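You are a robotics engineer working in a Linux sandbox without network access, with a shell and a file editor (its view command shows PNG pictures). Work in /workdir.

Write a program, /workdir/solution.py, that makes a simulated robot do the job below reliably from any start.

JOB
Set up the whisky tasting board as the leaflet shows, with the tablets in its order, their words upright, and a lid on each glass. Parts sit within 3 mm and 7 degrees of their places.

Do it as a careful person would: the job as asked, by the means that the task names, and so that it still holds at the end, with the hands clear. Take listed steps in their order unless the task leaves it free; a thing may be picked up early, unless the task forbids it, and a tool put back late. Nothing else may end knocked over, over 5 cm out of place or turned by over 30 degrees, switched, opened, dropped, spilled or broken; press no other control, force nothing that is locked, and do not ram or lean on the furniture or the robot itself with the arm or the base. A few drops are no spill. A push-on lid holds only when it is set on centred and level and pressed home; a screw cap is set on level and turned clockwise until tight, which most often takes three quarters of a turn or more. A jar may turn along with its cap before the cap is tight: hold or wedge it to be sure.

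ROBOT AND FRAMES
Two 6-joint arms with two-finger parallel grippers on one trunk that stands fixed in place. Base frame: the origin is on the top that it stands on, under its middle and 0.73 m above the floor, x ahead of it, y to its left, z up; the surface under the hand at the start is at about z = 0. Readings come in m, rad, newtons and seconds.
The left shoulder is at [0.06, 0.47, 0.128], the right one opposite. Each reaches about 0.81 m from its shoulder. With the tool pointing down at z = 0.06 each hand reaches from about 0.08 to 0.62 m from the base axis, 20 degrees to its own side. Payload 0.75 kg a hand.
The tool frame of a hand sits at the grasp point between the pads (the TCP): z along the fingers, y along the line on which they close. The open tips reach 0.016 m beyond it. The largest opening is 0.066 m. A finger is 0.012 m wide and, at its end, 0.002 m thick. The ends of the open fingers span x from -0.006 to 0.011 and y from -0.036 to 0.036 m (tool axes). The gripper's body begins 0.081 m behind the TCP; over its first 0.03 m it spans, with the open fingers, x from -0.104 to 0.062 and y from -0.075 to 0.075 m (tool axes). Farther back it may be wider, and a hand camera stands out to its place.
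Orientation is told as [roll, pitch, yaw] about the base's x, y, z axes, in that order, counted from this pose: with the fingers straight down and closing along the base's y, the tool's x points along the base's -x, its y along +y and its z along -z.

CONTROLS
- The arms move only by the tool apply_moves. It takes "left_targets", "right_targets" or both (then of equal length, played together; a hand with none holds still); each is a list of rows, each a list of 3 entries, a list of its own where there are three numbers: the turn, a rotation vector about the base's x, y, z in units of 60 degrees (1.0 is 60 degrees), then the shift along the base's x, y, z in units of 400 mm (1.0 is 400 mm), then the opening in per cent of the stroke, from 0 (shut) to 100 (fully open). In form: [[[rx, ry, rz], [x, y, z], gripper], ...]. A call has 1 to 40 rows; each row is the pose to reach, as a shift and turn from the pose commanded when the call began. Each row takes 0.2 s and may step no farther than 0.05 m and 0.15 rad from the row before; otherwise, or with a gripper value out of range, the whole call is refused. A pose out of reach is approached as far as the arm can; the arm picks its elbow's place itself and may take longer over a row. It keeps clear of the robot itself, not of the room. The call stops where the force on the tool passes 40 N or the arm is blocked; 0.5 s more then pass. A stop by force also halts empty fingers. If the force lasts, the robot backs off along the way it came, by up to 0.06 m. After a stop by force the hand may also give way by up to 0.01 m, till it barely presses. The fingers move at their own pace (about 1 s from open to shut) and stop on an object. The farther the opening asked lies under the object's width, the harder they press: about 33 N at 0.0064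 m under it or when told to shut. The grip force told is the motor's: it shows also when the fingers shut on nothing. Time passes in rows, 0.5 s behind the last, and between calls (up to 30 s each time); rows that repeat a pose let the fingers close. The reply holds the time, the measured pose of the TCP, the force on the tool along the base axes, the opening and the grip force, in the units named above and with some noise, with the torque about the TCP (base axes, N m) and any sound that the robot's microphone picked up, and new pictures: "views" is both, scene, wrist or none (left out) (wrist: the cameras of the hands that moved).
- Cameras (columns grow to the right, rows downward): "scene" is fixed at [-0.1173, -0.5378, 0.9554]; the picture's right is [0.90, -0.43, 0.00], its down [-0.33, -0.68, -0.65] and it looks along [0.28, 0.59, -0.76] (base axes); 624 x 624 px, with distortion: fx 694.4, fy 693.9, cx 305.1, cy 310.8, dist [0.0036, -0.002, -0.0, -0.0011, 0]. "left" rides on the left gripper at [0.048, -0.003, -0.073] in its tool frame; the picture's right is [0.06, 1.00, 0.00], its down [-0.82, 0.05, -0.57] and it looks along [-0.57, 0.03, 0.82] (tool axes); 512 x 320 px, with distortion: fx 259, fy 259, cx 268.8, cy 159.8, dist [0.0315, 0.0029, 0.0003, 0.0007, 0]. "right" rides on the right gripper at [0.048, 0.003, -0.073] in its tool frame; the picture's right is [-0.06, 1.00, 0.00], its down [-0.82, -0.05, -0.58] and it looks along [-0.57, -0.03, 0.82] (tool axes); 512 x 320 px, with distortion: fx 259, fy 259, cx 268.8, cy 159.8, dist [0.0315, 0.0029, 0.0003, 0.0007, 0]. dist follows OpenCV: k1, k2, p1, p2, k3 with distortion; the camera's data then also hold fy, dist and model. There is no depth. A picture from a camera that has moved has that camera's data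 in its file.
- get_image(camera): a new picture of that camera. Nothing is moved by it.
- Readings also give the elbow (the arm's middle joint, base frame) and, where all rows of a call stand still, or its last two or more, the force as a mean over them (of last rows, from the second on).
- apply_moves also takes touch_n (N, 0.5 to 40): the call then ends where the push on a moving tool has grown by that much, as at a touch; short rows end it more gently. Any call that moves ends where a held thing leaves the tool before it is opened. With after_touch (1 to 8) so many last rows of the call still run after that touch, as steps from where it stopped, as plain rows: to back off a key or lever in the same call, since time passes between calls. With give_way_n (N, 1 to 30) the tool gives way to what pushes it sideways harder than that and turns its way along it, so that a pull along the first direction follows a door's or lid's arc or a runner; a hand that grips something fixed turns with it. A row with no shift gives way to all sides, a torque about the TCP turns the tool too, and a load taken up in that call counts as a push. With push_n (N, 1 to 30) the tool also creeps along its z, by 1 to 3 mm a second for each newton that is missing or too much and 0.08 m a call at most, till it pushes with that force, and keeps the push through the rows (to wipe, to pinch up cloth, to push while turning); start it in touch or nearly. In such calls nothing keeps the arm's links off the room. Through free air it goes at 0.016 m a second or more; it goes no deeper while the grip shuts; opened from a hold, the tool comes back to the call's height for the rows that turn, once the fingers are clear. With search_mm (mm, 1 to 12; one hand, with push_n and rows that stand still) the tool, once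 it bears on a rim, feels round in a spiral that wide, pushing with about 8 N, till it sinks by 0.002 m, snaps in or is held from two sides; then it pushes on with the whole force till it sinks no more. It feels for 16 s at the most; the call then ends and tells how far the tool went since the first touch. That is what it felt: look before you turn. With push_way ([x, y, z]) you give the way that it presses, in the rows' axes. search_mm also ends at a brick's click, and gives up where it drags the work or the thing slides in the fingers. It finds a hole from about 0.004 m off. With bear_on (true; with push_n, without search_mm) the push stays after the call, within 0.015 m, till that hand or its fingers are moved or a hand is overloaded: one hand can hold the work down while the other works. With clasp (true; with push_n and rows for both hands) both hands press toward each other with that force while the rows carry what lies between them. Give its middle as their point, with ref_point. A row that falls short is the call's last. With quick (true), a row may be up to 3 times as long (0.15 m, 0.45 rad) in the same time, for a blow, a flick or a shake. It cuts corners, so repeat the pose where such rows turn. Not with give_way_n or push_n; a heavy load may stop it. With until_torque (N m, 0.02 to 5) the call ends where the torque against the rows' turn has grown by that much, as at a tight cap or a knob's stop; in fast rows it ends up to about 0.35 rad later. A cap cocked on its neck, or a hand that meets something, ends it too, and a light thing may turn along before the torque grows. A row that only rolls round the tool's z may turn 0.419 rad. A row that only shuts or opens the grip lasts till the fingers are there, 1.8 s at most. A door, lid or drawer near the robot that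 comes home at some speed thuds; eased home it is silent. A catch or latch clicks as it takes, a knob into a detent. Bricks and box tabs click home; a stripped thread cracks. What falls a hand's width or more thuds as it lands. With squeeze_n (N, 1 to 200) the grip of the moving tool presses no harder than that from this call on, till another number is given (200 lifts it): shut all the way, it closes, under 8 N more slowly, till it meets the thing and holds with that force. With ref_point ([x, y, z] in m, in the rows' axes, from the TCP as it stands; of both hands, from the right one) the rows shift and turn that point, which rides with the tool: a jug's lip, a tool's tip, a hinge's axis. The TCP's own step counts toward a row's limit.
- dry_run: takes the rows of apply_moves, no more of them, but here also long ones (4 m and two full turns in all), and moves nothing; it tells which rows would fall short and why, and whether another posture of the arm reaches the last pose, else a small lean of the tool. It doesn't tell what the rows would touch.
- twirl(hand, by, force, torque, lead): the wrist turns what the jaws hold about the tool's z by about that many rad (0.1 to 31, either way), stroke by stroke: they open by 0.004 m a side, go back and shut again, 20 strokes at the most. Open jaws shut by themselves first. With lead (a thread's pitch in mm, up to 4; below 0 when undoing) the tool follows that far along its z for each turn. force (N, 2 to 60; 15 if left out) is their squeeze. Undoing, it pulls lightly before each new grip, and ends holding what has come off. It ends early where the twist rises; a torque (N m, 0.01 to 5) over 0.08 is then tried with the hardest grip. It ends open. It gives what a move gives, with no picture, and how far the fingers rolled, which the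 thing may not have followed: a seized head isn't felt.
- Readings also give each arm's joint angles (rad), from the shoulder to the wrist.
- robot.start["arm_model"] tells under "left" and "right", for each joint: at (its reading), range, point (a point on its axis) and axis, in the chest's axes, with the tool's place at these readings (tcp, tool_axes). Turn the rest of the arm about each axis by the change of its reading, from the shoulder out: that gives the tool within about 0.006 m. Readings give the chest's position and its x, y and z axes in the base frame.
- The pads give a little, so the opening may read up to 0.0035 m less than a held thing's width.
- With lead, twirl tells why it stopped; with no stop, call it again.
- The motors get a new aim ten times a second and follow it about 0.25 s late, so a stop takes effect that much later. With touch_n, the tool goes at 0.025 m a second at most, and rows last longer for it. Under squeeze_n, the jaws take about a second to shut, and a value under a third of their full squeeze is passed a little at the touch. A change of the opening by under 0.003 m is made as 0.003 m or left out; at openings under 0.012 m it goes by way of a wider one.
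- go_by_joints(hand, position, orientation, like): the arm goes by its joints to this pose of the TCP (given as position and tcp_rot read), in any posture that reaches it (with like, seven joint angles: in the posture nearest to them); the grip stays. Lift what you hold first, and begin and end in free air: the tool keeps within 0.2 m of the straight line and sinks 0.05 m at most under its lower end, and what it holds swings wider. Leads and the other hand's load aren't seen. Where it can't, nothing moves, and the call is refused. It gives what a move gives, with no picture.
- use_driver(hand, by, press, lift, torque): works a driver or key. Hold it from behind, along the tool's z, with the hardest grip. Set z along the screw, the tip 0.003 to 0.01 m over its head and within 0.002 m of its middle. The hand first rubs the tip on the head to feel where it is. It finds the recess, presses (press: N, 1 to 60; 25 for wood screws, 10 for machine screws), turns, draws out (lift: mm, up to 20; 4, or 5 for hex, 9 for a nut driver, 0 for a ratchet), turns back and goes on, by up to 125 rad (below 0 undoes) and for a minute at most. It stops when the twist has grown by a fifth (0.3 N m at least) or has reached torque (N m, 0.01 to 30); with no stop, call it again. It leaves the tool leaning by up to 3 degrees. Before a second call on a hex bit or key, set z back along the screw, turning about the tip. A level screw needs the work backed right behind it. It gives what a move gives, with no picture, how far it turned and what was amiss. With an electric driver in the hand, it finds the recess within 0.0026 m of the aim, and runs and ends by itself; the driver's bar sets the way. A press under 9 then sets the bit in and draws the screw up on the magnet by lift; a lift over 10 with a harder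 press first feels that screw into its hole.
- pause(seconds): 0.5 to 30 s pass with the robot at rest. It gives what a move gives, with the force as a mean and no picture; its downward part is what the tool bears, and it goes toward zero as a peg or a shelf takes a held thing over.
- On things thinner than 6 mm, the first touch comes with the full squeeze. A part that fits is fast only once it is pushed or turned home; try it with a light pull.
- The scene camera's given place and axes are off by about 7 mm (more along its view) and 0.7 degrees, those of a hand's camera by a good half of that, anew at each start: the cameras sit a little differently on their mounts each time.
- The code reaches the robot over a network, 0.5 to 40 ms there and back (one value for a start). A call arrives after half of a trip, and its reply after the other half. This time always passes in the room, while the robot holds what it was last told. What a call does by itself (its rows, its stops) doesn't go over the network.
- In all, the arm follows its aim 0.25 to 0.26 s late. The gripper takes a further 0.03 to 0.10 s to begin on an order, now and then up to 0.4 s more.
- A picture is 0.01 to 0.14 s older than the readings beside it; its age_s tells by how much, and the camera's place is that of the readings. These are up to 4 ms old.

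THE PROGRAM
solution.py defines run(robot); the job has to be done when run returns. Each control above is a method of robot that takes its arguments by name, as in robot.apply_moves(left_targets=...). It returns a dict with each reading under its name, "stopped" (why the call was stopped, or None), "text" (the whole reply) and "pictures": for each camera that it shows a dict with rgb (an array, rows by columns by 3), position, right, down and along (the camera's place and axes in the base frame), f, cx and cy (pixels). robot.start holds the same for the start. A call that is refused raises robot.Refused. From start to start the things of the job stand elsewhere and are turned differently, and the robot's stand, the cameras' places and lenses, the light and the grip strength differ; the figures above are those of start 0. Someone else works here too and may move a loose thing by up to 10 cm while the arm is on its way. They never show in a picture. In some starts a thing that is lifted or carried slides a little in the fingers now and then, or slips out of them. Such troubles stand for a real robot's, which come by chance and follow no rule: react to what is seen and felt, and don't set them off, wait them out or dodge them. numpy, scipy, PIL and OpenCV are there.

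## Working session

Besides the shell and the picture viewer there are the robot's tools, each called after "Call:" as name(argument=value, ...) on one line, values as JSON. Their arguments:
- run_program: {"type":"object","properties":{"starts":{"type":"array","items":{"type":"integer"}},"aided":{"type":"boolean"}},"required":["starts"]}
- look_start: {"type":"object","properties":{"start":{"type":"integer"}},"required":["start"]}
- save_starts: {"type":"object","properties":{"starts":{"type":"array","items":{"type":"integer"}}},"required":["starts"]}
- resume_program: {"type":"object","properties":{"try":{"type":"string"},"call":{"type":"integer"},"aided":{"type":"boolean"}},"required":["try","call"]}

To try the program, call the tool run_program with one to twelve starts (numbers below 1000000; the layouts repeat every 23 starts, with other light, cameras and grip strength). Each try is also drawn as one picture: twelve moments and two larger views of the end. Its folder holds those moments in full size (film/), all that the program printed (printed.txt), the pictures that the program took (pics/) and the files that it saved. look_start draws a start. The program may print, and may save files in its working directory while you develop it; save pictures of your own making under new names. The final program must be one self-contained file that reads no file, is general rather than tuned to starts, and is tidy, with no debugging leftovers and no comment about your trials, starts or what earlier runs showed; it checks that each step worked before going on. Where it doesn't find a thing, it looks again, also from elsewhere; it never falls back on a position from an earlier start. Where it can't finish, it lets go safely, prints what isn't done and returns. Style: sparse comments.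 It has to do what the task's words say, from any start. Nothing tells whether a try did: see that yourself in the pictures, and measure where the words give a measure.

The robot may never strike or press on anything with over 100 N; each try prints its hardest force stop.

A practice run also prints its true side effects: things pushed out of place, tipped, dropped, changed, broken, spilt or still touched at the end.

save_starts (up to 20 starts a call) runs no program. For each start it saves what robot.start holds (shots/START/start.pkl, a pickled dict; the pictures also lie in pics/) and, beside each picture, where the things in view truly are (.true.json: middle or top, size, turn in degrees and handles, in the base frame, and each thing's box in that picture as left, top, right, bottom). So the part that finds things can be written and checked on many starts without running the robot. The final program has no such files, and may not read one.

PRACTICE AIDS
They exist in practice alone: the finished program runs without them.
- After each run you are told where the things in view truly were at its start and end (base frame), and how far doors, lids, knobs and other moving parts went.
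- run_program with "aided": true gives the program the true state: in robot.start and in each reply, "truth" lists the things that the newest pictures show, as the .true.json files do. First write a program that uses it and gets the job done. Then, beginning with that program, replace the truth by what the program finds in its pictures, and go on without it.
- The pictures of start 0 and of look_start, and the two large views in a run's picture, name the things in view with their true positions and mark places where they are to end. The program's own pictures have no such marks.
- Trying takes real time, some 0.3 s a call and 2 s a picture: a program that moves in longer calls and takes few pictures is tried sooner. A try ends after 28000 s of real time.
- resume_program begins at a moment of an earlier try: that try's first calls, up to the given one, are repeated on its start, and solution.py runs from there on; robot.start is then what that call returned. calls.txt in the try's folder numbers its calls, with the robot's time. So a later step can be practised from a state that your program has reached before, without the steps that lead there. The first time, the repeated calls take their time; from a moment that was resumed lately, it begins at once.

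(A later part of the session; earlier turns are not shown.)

Call:
run_program(starts=[82,85,74,84])

```text
start 82: the program crashed; ended at 600 s after 415 calls; force stops 0; side effects: none; picture: runs/017_start82/film.png
truly, at the start (base frame, m): tasting board middle [0.374, 0.202, 0.012], turned -87.0 degrees; nosing glass middle [0.565, 0.449, 0.063], turned -18.0 degrees; nosing lid middle [0.269, -0.069, 0.013], turned -109.0 degrees; yellow tablet middle [0.213, 0.27, 0.027], turned -90.0 degrees; nosing glass middle [0.439, 0.517, 0.063], turned -164.0 degrees; nosing lid middle [0.085, 0.226, 0.013], turned 170.0 degrees; red tablet middle [0.213, 0.2, 0.027], turned -90.0 degrees; nosing glass middle [0.382, -0.115, 0.063], turned -171.0 degrees; nosing lid middle [0.177, -0.068, 0.013], turned -92.0 degrees; blue tablet middle [0.213, 0.34, 0.027], turned -90.0 degrees; little jug middle [0.141, 0.076, 0.034], turned -25.0 degrees; perished seal middle [0.408, -0.49, 0.004], turned 90.0 degrees; optic top middle [0.408, -0.41, 0.01], turned 90.0 degrees; sight glass middle [0.408, -0.33, 0.026], turned 90.0 degrees; new seal middle [0.278, -0.49, 0.004], turned 90.0 degrees; optic leaflet middle [0.577, -0.37, 0.133], turned -90.0 degrees
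truly, at the end (base frame, m): tasting board middle [0.373, 0.202, 0.012], turned -87.0 degrees; nosing glass middle [0.39, 0.248, 0.077], turned -15.0 degrees; nosing lid middle [0.247, -0.061, 0.013], turned -105.0 degrees; yellow tablet middle [0.327, 0.324, 0.031], turned -87.0 degrees; nosing glass middle [0.394, 0.169, 0.077], turned -162.0 degrees; red tablet middle [0.331, 0.244, 0.031], turned -87.0 degrees; nosing glass middle [0.385, 0.328, 0.077], turned -167.0 degrees; blue tablet middle [0.336, 0.164, 0.031], turned -87.0 degrees; little jug middle [0.141, 0.076, 0.034], turned -25.0 degrees; scrap tray middle [0.278, -0.235, 0.011], turned -90.0 degrees; optic top middle [0.408, -0.41, 0.01], turned 90.0 degrees; sight glass middle [0.408, -0.33, 0.026], turned 90.0 degrees; corked nut middle [0.408, -0.26, 0.021], turned 90.0 degrees; new seal middle [0.278, -0.49, 0.004], turned 90.0 degrees; perished seal middle [0.408, -0.49, 0.004], turned 90.0 degrees; optic leaflet middle [0.577, -0.37, 0.133], turned -90.0 degrees
Traceback (most recent call last):
  File "solution.py", line 1944, in work
    self.fill(self.scene.open_places()[0])
    ~~~~~~~~~^^^^^^^^^^^^^^^^^^^^^^^^^^^^^
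  File "solution.py", line 1935, in fill
    self.move(thing, plan, place)
    ~~~~~~~~~^^^^^^^^^^^^^^^^^^^^
  File "solution.py", line 1906, in move
    self.put(thing, plan, thing.kind.depth if place else 0, place)
    ~~~~~~~~^^^^^^^^^^^^^^^^^^^^^^^^^^^^^^^^^^^^^^^^^^^^^^^^^^^^^^
  File "solution.py", line 1799, in put
    self.go(arm, arm.state_of(raised(goal(), depth + 28 * MM) @ inverse(thing.grip)), load_of(kind, thing.grip), [thing])
    ~~~~~~~^^^^^^^^^^^^^^^^^^^^^^^^^^^^^^^^^^^^^^^^^^^^^^^^^^^^^^^^^^^^^^^^^^^^^^^^^^^^^^^^^^^^^^^^^^^^^^^^^^^^^^^^^^^^^^
  File "solution.py", line 1322, in go
    raise Trouble("the %s arm was stopped on its way" % arm.name)
<run_path>.Trouble: the left arm was stopped on its way

During handling of the above exception, another exception occurred:

Traceback (most recent call last):
  File "solution.py", line 2004, in run
    try: _run(_rec)
         ~~~~^^^^^^
  File "solution.py", line 1962, in run
    job.work()
    ~~~~~~~~^^
  File "solution.py", line 1954, in work
    self.let_go()
    ~~~~~~~~~~~^^
  File "solution.py", line 1860, in let_go
    self.set_back(*self.held)
    ~~~~~~~~~~~~~^^^^^^^^^^^^
  File "solution.py", line 1844, in set_back
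    for spots in ([origin] * (tilt_of(origin) < 0.1), [] if kind is Tablet else self.spots(thing)):
                  ~~~~~~~~~^~~~~~~~~~~~~~~~~~~~~~~~~
TypeError: can't multiply sequence by non-int of type 'numpy.bool'

start 85: the program crashed; ended at 344 s after 199 calls; force stops 0; side effects: none; picture: runs/017_start85/film.png
truly, at the start (base frame, m): tasting board middle [0.384, 0.223, 0.012], turned -104.0 degrees; nosing glass middle [0.296, 0.508, 0.063], turned 75.0 degrees; nosing lid middle [0.343, -0.013, 0.013], turned 93.0 degrees; yellow tablet middle [0.263, 0.32, 0.027], turned -90.0 degrees; nosing glass middle [0.44, 0.456, 0.063], turned -42.0 degrees; nosing lid middle [0.117, 0.347, 0.013], turned 130.0 degrees; red tablet middle [0.263, 0.25, 0.027], turned -90.0 degrees; nosing glass middle [0.445, -0.054, 0.063], turned -40.0 degrees; nosing lid middle [0.141, 0.061, 0.013], turned -171.0 degrees; blue tablet middle [0.263, 0.39, 0.027], turned -90.0 degrees; little jug middle [0.163, -0.058, 0.034], turned 166.0 degrees; perished seal middle [0.458, -0.44, 0.004], turned 90.0 degrees; new seal middle [0.328, -0.44, 0.004], turned 90.0 degrees; optic top middle [0.458, -0.36, 0.01], turned 90.0 degrees; sight glass middle [0.458, -0.28, 0.026], turned 90.0 degrees; optic leaflet middle [0.627, -0.32, 0.133], turned -90.0 degrees
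truly, at the end (base frame, m): tasting board middle [0.385, 0.223, 0.012], turned -104.0 degrees; nosing glass middle [0.296, 0.508, 0.063], turned 75.0 degrees; nosing lid middle [0.343, -0.013, 0.013], turned 93.0 degrees; yellow tablet middle [0.376, 0.353, 0.031], turned -105.0 degrees; nosing glass middle [0.458, 0.431, 0.063], turned -49.0 degrees; nosing lid middle [0.117, 0.347, 0.013], turned 130.0 degrees; red tablet middle [0.357, 0.276, 0.031], turned -104.0 degrees; nosing glass middle [0.445, -0.054, 0.063], turned -40.0 degrees; nosing lid middle [0.141, 0.061, 0.013], turned -171.0 degrees; blue tablet middle [0.337, 0.198, 0.031], turned -104.0 degrees; little jug middle [0.163, -0.058, 0.034], turned 166.0 degrees; tasting board leaflet middle [0.624, 0.202, 0.133], turned -90.0 degrees; new seal middle [0.328, -0.44, 0.004], turned 90.0 degrees; perished seal middle [0.458, -0.44, 0.004], turned 90.0 degrees; optic top middle [0.458, -0.36, 0.01], turned 90.0 degrees; sight glass middle [0.458, -0.28, 0.026], turned 90.0 degrees
Traceback (most recent call last):
  File "solution.py", line 1944, in work
    self.fill(self.scene.open_places()[0])
    ~~~~~~~~~^^^^^^^^^^^^^^^^^^^^^^^^^^^^^
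  File "solution.py", line 1935, in fill
    self.move(thing, plan, place)
    ~~~~~~~~~^^^^^^^^^^^^^^^^^^^^
  File "solution.py", line 1906, in move
    self.put(thing, plan, thing.kind.depth if place else 0, place)
    ~~~~~~~~^^^^^^^^^^^^^^^^^^^^^^^^^^^^^^^^^^^^^^^^^^^^^^^^^^^^^^
  File "solution.py", line 1799, in put
    self.go(arm, arm.state_of(raised(goal(), depth + 28 * MM) @ inverse(thing.grip)), load_of(kind, thing.grip), [thing])
    ~~~~~~~^^^^^^^^^^^^^^^^^^^^^^^^^^^^^^^^^^^^^^^^^^^^^^^^^^^^^^^^^^^^^^^^^^^^^^^^^^^^^^^^^^^^^^^^^^^^^^^^^^^^^^^^^^^^^^
  File "solution.py", line 1322, in go
    raise Trouble("the %s arm was stopped on its way" % arm.name)
<run_path>.Trouble: the left arm was stopped on its way

During handling of the above exception, another exception occurred:

Traceback (most recent call last):
  File "solution.py", line 2004, in run
    try: _run(_rec)
         ~~~~^^^^^^
  File "solution.py", line 1962, in run
    job.work()
    ~~~~~~~~^^
  File "solution.py", line 1954, in work
    self.let_go()
    ~~~~~~~~~~~^^
  File "solution.py", line 1860, in let_go
    self.set_back(*self.held)
    ~~~~~~~~~~~~~^^^^^^^^^^^^
  File "solution.py", line 1844, in set_back
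    for spots in ([origin] * (tilt_of(origin) < 0.1), [] if kind is Tablet else self.spots(thing)):
                  ~~~~~~~~~^~~~~~~~~~~~~~~~~~~~~~~~~
TypeError: can't multiply sequence by non-int of type 'numpy.bool'

start 74: the program ran to its end; ended at 765 s after 515 calls; force stops 0; side effects: none; picture: runs/017_start74/film.png
truly, at the start (base frame, m): tasting board middle [0.446, 0.225, 0.012], turned -95.0 degrees; nosing glass middle [0.116, 0.338, 0.063], turned -98.0 degrees; nosing lid middle [0.298, 0.019, 0.013], turned 59.0 degrees; yellow tablet middle [0.263, 0.32, 0.027], turned -90.0 degrees; nosing glass middle [0.297, 0.133, 0.063], turned -51.0 degrees; nosing lid middle [0.349, -0.068, 0.013], turned 73.0 degrees; red tablet middle [0.263, 0.25, 0.027], turned -90.0 degrees; nosing glass middle [0.43, -0.119, 0.063], turned 73.0 degrees; nosing lid middle [0.465, -0.008, 0.013], turned -150.0 degrees; blue tablet middle [0.263, 0.39, 0.027], turned -90.0 degrees; little jug middle [0.106, 0.108, 0.034], turned -158.0 degrees; scrap tray middle [0.328, -0.185, 0.011], turned -90.0 degrees; corked nut middle [0.458, -0.21, 0.021], turned 90.0 degrees; sight glass middle [0.458, -0.28, 0.026], turned 90.0 degrees; tasting board leaflet middle [0.627, 0.21, 0.133], turned -90.0 degrees; optic top middle [0.458, -0.36, 0.01], turned 90.0 degrees
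truly, at the end (base frame, m): tasting board middle [0.446, 0.225, 0.012], turned -95.0 degrees; nosing glass middle [0.467, 0.267, 0.077], turned -13.0 degrees; nosing lid middle [0.461, 0.189, 0.145], turned 55.0 degrees; yellow tablet middle [0.416, 0.352, 0.031], turned -95.0 degrees; nosing glass middle [0.46, 0.189, 0.077], turned -56.0 degrees; nosing lid middle [0.468, 0.267, 0.145], turned 68.0 degrees; red tablet middle [0.41, 0.273, 0.031], turned -95.0 degrees; nosing glass middle [0.475, 0.348, 0.077], turned 68.0 degrees; nosing lid middle [0.474, 0.348, 0.145], turned -140.0 degrees; blue tablet middle [0.403, 0.193, 0.031], turned -95.0 degrees; little jug middle [0.435, 0.092, 0.048], turned -95.0 degrees; new seal middle [0.328, -0.44, 0.004], turned 90.0 degrees; perished seal middle [0.458, -0.44, 0.004], turned 90.0 degrees; optic top middle [0.458, -0.36, 0.01], turned 90.0 degrees; sight glass middle [0.458, -0.28, 0.026], turned 90.0 degrees; optic leaflet middle [0.627, -0.32, 0.133], turned -90.0 degrees

start 84: the program crashed; ended at 374 s after 239 calls; force stops 0; side effects: none; picture: runs/017_start84/film.png
truly, at the start (base frame, m): tasting board middle [0.364, 0.255, 0.012], turned -89.0 degrees; nosing glass middle [0.131, 0.338, 0.063], turned 22.0 degrees; nosing lid middle [0.073, 0.113, 0.013], turned 104.0 degrees; yellow tablet middle [0.213, 0.32, 0.027], turned -90.0 degrees; nosing glass middle [0.331, 0.487, 0.063], turned -136.0 degrees; nosing lid middle [0.2, 0.149, 0.013], turned -166.0 degrees; red tablet middle [0.213, 0.25, 0.027], turned -90.0 degrees; nosing glass middle [0.38, 0.006, 0.063], turned -69.0 degrees; nosing lid middle [0.179, 0.068, 0.013], turned -5.0 degrees; blue tablet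 middle [0.213, 0.39, 0.027], turned -90.0 degrees; little jug middle [0.239, -0.068, 0.034], turned 51.0 degrees; perished seal middle [0.408, -0.44, 0.004], turned 90.0 degrees; optic top middle [0.408, -0.36, 0.01], turned 90.0 degrees; new seal middle [0.278, -0.44, 0.004], turned 90.0 degrees; optic leaflet middle [0.577, -0.32, 0.133], turned -90.0 degrees; sight glass middle [0.408, -0.28, 0.026], turned 90.0 degrees
truly, at the end (base frame, m): tasting board middle [0.364, 0.255, 0.012], turned -89.0 degrees; nosing glass middle [0.131, 0.338, 0.063], turned 22.0 degrees; nosing lid middle [0.073, 0.113, 0.013], turned 104.0 degrees; yellow tablet middle [0.323, 0.379, 0.031], turned -90.0 degrees; nosing glass middle [0.381, 0.22, 0.077], turned -135.0 degrees; nosing lid middle [0.2, 0.149, 0.013], turned -166.0 degrees; red tablet middle [0.323, 0.299, 0.031], turned -89.0 degrees; nosing glass middle [0.48, -0.004, 0.028], turned -138.0 degrees; nosing lid middle [0.179, 0.068, 0.013], turned -5.0 degrees; blue tablet middle [0.324, 0.219, 0.031], turned -89.0 degrees; little jug middle [0.239, -0.068, 0.034], turned 51.0 degrees; tasting board leaflet middle [0.558, 0.24, 0.133], turned -85.0 degrees; new seal middle [0.278, -0.44, 0.004], turned 90.0 degrees; perished seal middle [0.408, -0.44, 0.004], turned 90.0 degrees; optic top middle [0.408, -0.36, 0.01], turned 90.0 degrees; sight glass middle [0.408, -0.28, 0.026], turned 90.0 degrees
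Traceback (most recent call last):
  File "solution.py", line 1944, in work
    self.fill(self.scene.open_places()[0])
    ~~~~~~~~~^^^^^^^^^^^^^^^^^^^^^^^^^^^^^
  File "solution.py", line 1935, in fill
    self.move(thing, plan, place)
    ~~~~~~~~~^^^^^^^^^^^^^^^^^^^^
  File "solution.py", line 1906, in move
    self.put(thing, plan, thing.kind.depth if place else 0, place)
    ~~~~~~~~^^^^^^^^^^^^^^^^^^^^^^^^^^^^^^^^^^^^^^^^^^^^^^^^^^^^^^
  File "solution.py", line 1799, in put
    self.go(arm, arm.state_of(raised(goal(), depth + 28 * MM) @ inverse(thing.grip)), load_of(kind, thing.grip), [thing])
    ~~~~~~~^^^^^^^^^^^^^^^^^^^^^^^^^^^^^^^^^^^^^^^^^^^^^^^^^^^^^^^^^^^^^^^^^^^^^^^^^^^^^^^^^^^^^^^^^^^^^^^^^^^^^^^^^^^^^^
  File "solution.py", line 1322, in go
    raise Trouble("the %s arm was stopped on its way" % arm.name)
<run_path>.Trouble: the left arm was stopped on its way

During handling of the above exception, another exception occurred:

Traceback (most recent call last):
  File "solution.py", line 2004, in run
    try: _run(_rec)
         ~~~~^^^^^^
  File "solution.py", line 1962, in run
    job.work()
    ~~~~~~~~^^
  File "solution.py", line 1954, in work
    self.let_go()
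    ~~~~~~~~~~~^^
  File "solution.py", line 1860, in let_go
    self.set_back(*self.held)
    ~~~~~~~~~~~~~^^^^^^^^^^^^
  File "solution.py", line 1844, in set_back
    for spots in ([origin] * (tilt_of(origin) < 0.1), [] if kind is Tablet else self.spots(thing)):
                  ~~~~~~~~~^~~~~~~~~~~~~~~~~~~~~~~~~
TypeError: can't multiply sequence by non-int of type 'numpy.bool'
```

```bash
cd /workdir && ls src dev runs | head -120 && python3 dev/sum.py 017 | head -80
```

```text
dev:
build.py
fake.py
joints.py
lib.py
show.py
sum.py
wrap.py

runs:
003_start0
004_start0
004_start1
004_start2
004_start4
005_start0
005_start1
006_start0
007_start0
008_start1
009_start0
009_start11
009_start18
010_start25
010_start26
010_start28
010_start31
010_start32
010_start36
010_start37
010_start38
010_start40
010_start44
011_start0
011_start3
012_start18
012_start3
012_start47
012_start9
013_start18
013_start3
013_start9
014_start48
014_start50
014_start51
014_start52
014_start53
014_start54
015_start55
015_start56
015_start57
015_start58
015_start59
015_start60
015_start61
015_start62
015_start63
015_start64
016_start59
017_start74
017_start82
017_start84
017_start85

src:
a_geom.py
b_arm.py
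c_space.py
d_view.py
e_shapes.py
f_calib.py
g_scene.py
h_motion.py
i_plan.py
j_lookout.py
k_handling.py
l_job.py
017_start74 76:yel v-1 111:red v-0 150:blu v-1 185:gla v1 230:gla v-0 262:gla~R v-0 290:gla v-1 328:lid v1 v1 372:lid~R v1 400:lid v1 433:lid v1 472:jug v1
017_start82 76:yel v-1 110:red v-1 151:blu <161 slid 0deg 5mm s1.00> v-2 188:gla v0 227:gla v0 266:gla~R v0 299:gla v0 332:lid v1 367:lid v1 403:lid 
   [415 STOPPED left stopped in row 9 (left hand): the held thing left the tool; the commanded pose is now the measured one []] 
   [415 TROUBLE the left arm was stopped on its way] 
   !!Traceback (most recent call last): 
   !!<run_path>.Trouble: the left arm was stopped on its way 
   !!Traceback (most recent call last): 
   !!TypeError: can't multiply sequence by non-int of type 'numpy.bool'
017_start84 75:yel v-2 110:red v-2 151:blu <164 slid 0deg 6mm s1.00> v-1 191:gla v0 227:gla 
   [239 STOPPED left stopped in row 10 (left hand): the held thing left the tool; the commanded pose is now the measured one []] 
   [239 TROUBLE the left arm was stopped on its way] 
   !!Traceback (most recent call last): 
   !!<run_path>.Trouble: the left arm was stopped on its way 
   !!Traceback (most recent call last): 
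   !!TypeError: can't multiply sequence by non-int of type 'numpy.bool'
017_start85 76:yel v-1 112:red v-2 152:blu <164 slid 0deg 5mm s1.00> v-1 187:gla 
   [199 STOPPED left stopped in row 8 (left hand): the held thing left the tool; the commanded pose is now the measured one []] 
   [199 TROUBLE the left arm was stopped on its way] 
   !!Traceback (most recent call last): 
   !!<run_path>.Trouble: the left arm was stopped on its way 
   !!Traceback (most recent call last): 
   !!TypeError: can't multiply sequence by non-int of type 'numpy.bool'
```

```bash
cd /workdir && cat src/b_arm.py src/h_motion.py
```

```text
# ---------------------------------------------------------------- the arms

KINK = 0.196
WRIST_TO_TOOL = np.array([[0.0, 0, 1], [0, 1, 0], [-1, 0, 0]])
JOINT_LOW = np.array([-170, -95, 30, -150, 12, -165]) * DEG
JOINT_HIGH = np.array([170, 66, 170, 150, 121, 165]) * DEG
FULL_OPENING = 66 * MM
DEAD_BAND = np.array([0.13, 0.9, 0.4, 0.2, 0.25, 0.2]) * DEG
SAG = np.array([0, -0.65, 0, 0, -0.5, 0]) * DEG
LIGHT_JOINTS = [0, 3, 4, 5]


class Arm:
    """Kinematics and motion of one arm. Poses are true ones: the readings plus the calibration."""

    def __init__(self, robot, name):
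        self.robot, self.name = robot, name
        model = robot.start["arm_model"][name]
        points = np.array(model["point"] + [model["tcp"]])
        self.shoulder = points[1] + robot.start["chest position"]
        self.upper, self.fore, self.hand = (norm(points[a] - points[b]) for a, b in ((1, 3), (3, 5), (5, 7)))
        self.seat, self.offsets, self.sense = np.eye(4), np.zeros(6), np.zeros(6)
        self.opening = FULL_OPENING
        foot = upright(*self.shoulder[:2])
        self.base = [Solid(foot, 0, 0.02, 0.105), Solid(foot, 0, 0.15, 0.072)]
        self.core = Solid(foot, -0.1, 0.046)
        self.failures = []
        self.read(robot.start)
        self.command, self.adrift = self.forward(self.joints), True
        picture = robot.start["pictures"][name]
        self.given_mount = inverse(self.command) @ camera_pose(picture)
        self.mount = self.given_mount

    def links(self, q):
        waist = turn(2, q[..., 0])
        elbow = self.shoulder + self.upper * (waist @ turn(1, q[..., 1] + KINK))[..., 2]
        corner = self.shoulder + self.upper * np.cos(KINK) * (waist @ turn(1, q[..., 1]))[..., 2]
        return corner, elbow, waist @ turn(1, q[..., 1] + q[..., 2] - np.pi / 2)

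    def forward(self, q):
        _, elbow, fore = self.links(q)
        R = fore @ turn(0, q[..., 3]) @ turn(1, q[..., 4]) @ turn(0, q[..., 5]) @ WRIST_TO_TOOL
        return frame(R, elbow + self.fore * fore[..., 0] + self.hand * R[..., 2])

    def solve(self, T):
        d = T[..., :3, 3] - self.hand * T[..., :3, 2] - self.shoulder
        a, b, c = self.upper, self.fore, norm(d, axis=-1)
        q = np.zeros(d.shape[:-1] + (6,))
        q[..., 0] = np.arctan2(d[..., 1], d[..., 0])
        lift = np.arccos(np.clip((a * a + c * c - b * b) / (2 * a * c), -1, 1))
        q[..., 1] = np.arccos(d[..., 2] / c) - lift - KINK
        q[..., 2] = np.pi + KINK - np.arccos(np.clip((a * a + b * b - c * c) / (2 * a * b), -1, 1))
        R = np.swapaxes(self.links(q)[2], -1, -2) @ T[..., :3, :3] @ WRIST_TO_TOOL.T
        q[..., 3] = np.arctan2(R[..., 1, 0], -R[..., 2, 0])
        q[..., 4] = np.arccos(np.clip(R[..., 0, 0], -1, 1))
        q[..., 5] = np.arctan2(R[..., 0, 1], R[..., 0, 2])
        return q

    def read(self, reply):
        self.reply = reply
        roll, pitch, yaw = reply[self.name + "_tcp_rot"]
        self.joints = self.solve(tool_pose([*reply[self.name + "_position"], yaw, pitch, roll]))
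        self.width = reply[self.name + "_gripper_width"]
        self.force = np.array(reply[self.name + "_contact_force"])

    def true_pose(self, joints):
        return self.seat @ self.forward(joints + self.offsets)

    def joints_for(self, T):
        return self.solve(inverse(self.seat) @ T) - self.offsets

    def true_links(self, joints):
        """The shoulder, the back corner of the upper arm, the elbow and the wrist."""
        corner, elbow, fore = self.links(joints + self.offsets)
        spots = np.broadcast_arrays(self.shoulder, corner, elbow, elbow + self.fore * fore[..., 0])
        return carry(self.seat, np.stack(spots, -2))

    @property
    def pose(self):
        return self.true_pose(self.joints)

    @property
    def state(self):
        return self.state_of(self.pose)

    def state_of(self, T):
        R = T[..., :3, :3] @ TOOL_DOWN
        q = self.solve(T)
        yaw = np.arctan2(R[..., 1, 0], R[..., 0, 0])
        natural = q[..., 0] - q[..., 5]
        angles = [natural + wrap(yaw - natural), -np.arcsin(R[..., 2, 0]), np.arctan2(R[..., 2, 1], R[..., 2, 2])]
        return np.concatenate([T[..., :3, 3], np.stack(angles, -1)], -1)

    def anchor(self):
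        """Rows count from the commanded pose, which is not told. Where it is in doubt, this sets it anew."""
        if self.adrift:
            command = self.forward(self.joints + SAG)
            x, y, z, yaw, pitch, roll = self.state_of(command).tolist()
            with suppress(self.robot.Refused):
                self.read(self.robot.go_by_joints(hand=self.name, position=[x, y, z], orientation=[roll, pitch, wrap(yaw)],
                                                  like=self.reply[self.name + "_joint angles"]))
                self.command, self.adrift = command, bool(self.reply["stopped"])
            note("anchor", self.name, self.adrift, delta(command, self.forward(self.joints)))

    def send(self, commands, **options):
        """Plays commanded poses as rows; tells whether they were stopped or fell short."""
        steps, last = [], self.command
        for T in commands:
            rotation, move = Rotation.from_matrix(T[:3, :3] @ last[:3, :3].T).as_rotvec(), T[:3, 3] - last[:3, 3]
            count = int(max(norm(rotation) / 0.14, norm(move) / 0.045)) + 1
            for k in np.arange(1, count + 1) / count:
                steps.append(frame(Rotation.from_rotvec(rotation * k).as_matrix() @ last[:3, :3], last[:3, 3] + move * k))
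            last = T
        for first in range(0, len(steps), 40):
            part = np.array(steps[first:first + 40])
            turns = Rotation.from_matrix(part[:, :3, :3] @ self.command[:3, :3].T).as_rotvec() / (60 * DEG)
            shifts = (part[:, :3, 3] - self.command[:3, 3]) / 0.4
            grip = float(np.clip(100 * self.opening / FULL_OPENING, 0, 100))
            rows = [[r.round(7).tolist(), s.round(7).tolist(), grip] for r, s in zip(turns, shifts)]
            self.read(self.robot.apply_moves(**{self.name + "_targets": rows}, **options))
            if self.reply["stopped"] or any("out of reach" in key for key in self.reply):
                note("STOPPED", self.name, self.reply["stopped"], [value for key, value in self.reply.items() if "out of reach" in key])
                self.command, self.adrift = self.forward(self.joints), True
                return True
            self.command = part[-1]
        return False

    def glide(self, poses, **options):
        """Passes through true poses, leading each joint by what its weight and friction hold back."""
        path = self.joints_for(np.array(poses))
        last, lead, commands = self.joints, self.solve(self.command) - self.joints, []
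        for q in path:
            move = np.clip((q - last) / (0.25 * DEG), -1, 1)
            wanted = SAG + DEAD_BAND * np.sign(move)
            lead = lead + 0.7 * abs(move) * (wanted - lead)
            self.sense = self.sense + 0.7 * abs(move) * (np.sign(move) - self.sense)
            commands.append(self.forward(q + lead))
            last = q
        return self.send(commands, **options)

    def follow(self, states, room, pace):
        """Follows a way, slowly at its ends and where there is little room."""
        changes = np.diff(states, axis=0)
        steps = norm(changes * STRIDE, axis=1)
        done = np.cumsum(steps) - steps / 2
        speed = np.minimum(np.clip(room[1:], 8 * MM, pace), 4 * MM + 0.45 * np.minimum(done, steps.sum() - done))
        rows = np.r_[0, np.cumsum(np.maximum(steps / speed, norm(changes[:, 3:], axis=1) / 0.12) + 1e-6)]
        at = np.linspace(0, rows[-1], int(rows[-1]) + 2)[1:]
        return self.glide(tool_pose(np.stack([np.interp(at, rows, column) for column in states.T], 1)))

    def steer(self, point, way, ahead, aside, spin=0.0):
        """Moves a point of the hand a little. What goes aside is left to the waist and the wrist, which stick least."""
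        slopes = untwist(shift(-point) @ self.true_pose(self.joints + 1e-4 * np.eye(6)) @ inverse(self.pose) @ shift(point)).T / 1e-4
        weights = np.diag([1 / DEG, 1 / DEG, 10 / DEG, 20 / MM, 20 / MM, 20 / MM])
        weights[3:, 3:] -= 19.5 / MM * np.outer(way, way)
        change = np.linalg.lstsq(slopes, np.r_[0, 0, 0, way * ahead], 1e-3)[0]
        change[LIGHT_JOINTS] += np.linalg.lstsq(weights @ slopes[:, LIGHT_JOINTS], weights @ np.r_[0, 0, spin, aside], None)[0]
        sense = np.where(abs(change) > 0.015 * DEG, np.sign(change), self.sense)
        change, self.sense = change + 0.45 * DEAD_BAND * (sense - self.sense), sense
        return self.send([self.forward(self.solve(self.command) + change)])

    def slide(self, goal, step=5 * MM, **options):
        """Goes straight to a pose nearby."""
        start = self.pose
        rotation, move = Rotation.from_matrix(goal[:3, :3] @ start[:3, :3].T).as_rotvec(), goal[:3, 3] - start[:3, 3]
        count = int(max(norm(move) / step, norm(rotation) / 0.05)) + 1
        shares = np.arange(1, count + 1)[:, None] / count
        turns = Rotation.from_rotvec(rotation * shares).as_matrix()
        return self.glide(frame(turns @ start[:3, :3], start[:3, 3] + move * shares), **options)

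    def grip(self, opening, **options):
        self.opening = opening
        return self.send([self.command], **options)

    def look(self):
        self.send([self.command], views="wrist")
        return View(self, self.reply["pictures"][self.name])

    def solids(self):
        """What the other arm has to keep clear of."""
        shoulder, corner, elbow, wrist = self.true_links(self.joints)
        hand = Solid(self.pose @ shift([-0.025, 0, 0]), -0.16, 0.02, 0.06, (0.03, 0.02))
        return self.base + [rod(shoulder, corner, 0.05), rod(elbow, wrist, 0.05), hand]


def camera_pose(picture):
    axes = np.array([picture["right"], picture["down"], picture["along"]]).T
    return frame(Rotation.from_matrix(axes).as_matrix(), picture["position"])




# ---------------------------------------------------------------- moving and looking round

CRUISE = 0.19


class Hands:
    """Moves both arms through the known scene."""

    def __init__(self, robot):
        self.arms = [Arm(robot, name) for name in ("left", "right")]
        self.lens = {arm: View(arm, robot.start["pictures"][arm.name]) for arm in self.arms}
        self.scene = Scene()
        self.rng = np.random.default_rng(0)

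    def other(self, arm):
        return self.arms[arm is self.arms[0]]

    def space(self, arm, opening=None, load=None, without=()):
        solids = self.scene.solids(without) + self.other(arm).base
        return Space(arm, solids, arm.opening if opening is None else opening, load)

    def park(self, arm):
        side = np.sign(arm.shoulder[1])
        spot = np.array([arm.shoulder[0] + 0.27, arm.shoulder[1] - side * 0.04, 0.29, 0, 0, 0])
        if norm(arm.state[:3] - spot[:3]) > 0.05:
            self.go(arm, spot)

    def go(self, arm, state, load=None, without=()):
        other = self.other(arm)
        if abs(other.state[1]) < 0.3 and abs(state[1] - arm.shoulder[1]) > 0.1:
            self.park(other)
        for _ in range(3):
            arm.anchor()
            space = self.space(arm, load=load, without=without)
            space.solids += other.solids()
            way = space.route(arm.state, state, CRUISE if load is None else 0, steady=load is not None)
            if way is None:
                raise Trouble("no free way for the %s arm" % arm.name)
            arm.follow(*way, 35 * MM if load is None else 22 * MM)
            if arm.reply["stopped"] and load is not None:
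                break
            arm.anchor()
            note("arrived", norm((arm.state - state) * STRIDE) / MM)
            if norm((arm.state - state) * STRIDE) < 25 * MM:
                return
        raise Trouble("the %s arm was stopped on its way" % arm.name)

    def vantages(self, arm, targets, heights):
        """Free states round the targets, and how well the camera sees each target from them."""
        count = 3000
        low, high = targets.min(0) - 0.15, targets.max(0) + 0.15
        states = self.rng.uniform([*low[:2], heights[0], -2.6, -45 * DEG, 0], [*high[:2], heights[1], 2.6, 30 * DEG, 0], (count, 6))
        out = states[:, :2] - arm.shoulder[:2]
        states[:, 3] += np.arctan2(out[:, 1], out[:, 0])
        states = states[self.space(arm, FULL_OPENING).room(states) > 30 * MM]
        cameras = tool_pose(states) @ arm.mount
        seen = carry(inverse(cameras), targets)
        steep = (cameras[:, 2, 3:] - targets[:, 2]) / norm(seen, axis=-1)
        shown = self.lens[arm].shows(self.lens[arm].pixels(seen)) & (seen[..., 2] > 0.05)
        return states, shown * np.clip((steep - 0.55) / 0.3, 0, 1)

    def tour(self, arm, states):
        views, states = [], list(states)
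        arm.opening = FULL_OPENING
        while states:
            nearest = np.argmin([norm((s - arm.state) * STRIDE) for s in states])
            with suppress(Trouble):
                self.go(arm, states.pop(nearest))
                views.append(arm.look())
        return views

    def look_over(self, arm, targets, count, heights=(0.2, 0.33)):
        """Takes views that between them show all targets from above."""
        states, quality = self.vantages(arm, targets, heights)
        need, chosen = np.ones(len(targets)), []
        for _ in range(min(count, len(states))):
            gain = quality @ need
            for i in chosen:
                gain *= np.clip(norm((states - states[i]) * STRIDE, axis=1) / 0.1, 0, 1)
            chosen.append(gain.argmax())
            need *= 1 - 0.7 * quality[chosen[-1]]
        return self.tour(arm, states[chosen])

    def look_at_board(self, arm, board, count):
        """Takes views of the board from postures that differ as much as they can."""
        targets = carry(board, BOARD_OUTLINE.creases[::4, :3])
        states, quality = self.vantages(arm, targets, (0.17, 0.32))
        states = states[np.argsort(-np.minimum(3 * quality, 1).mean(1))[:50]]
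        joints = arm.joints_for(tool_pose(states)) * [2, 2, 2, 1, 1.5, 0.5]
        chosen = [0]
        while len(chosen) < min(count, len(states)):
            chosen.append(np.min([norm(joints - joints[i], axis=1) for i in chosen], 0).argmax())
        return self.tour(arm, states[chosen])

    def look_round(self):
        views = []
        for arm, span, count in zip(self.arms[::-1], ((-0.27, 0.1), (0.0, 0.6)), (8, 14)):
            targets = grid(np.arange(0.02, 0.62, 0.03), np.arange(*span, 0.03), [0, 0.125])
            views += self.look_over(arm, targets, count)
        return views
```

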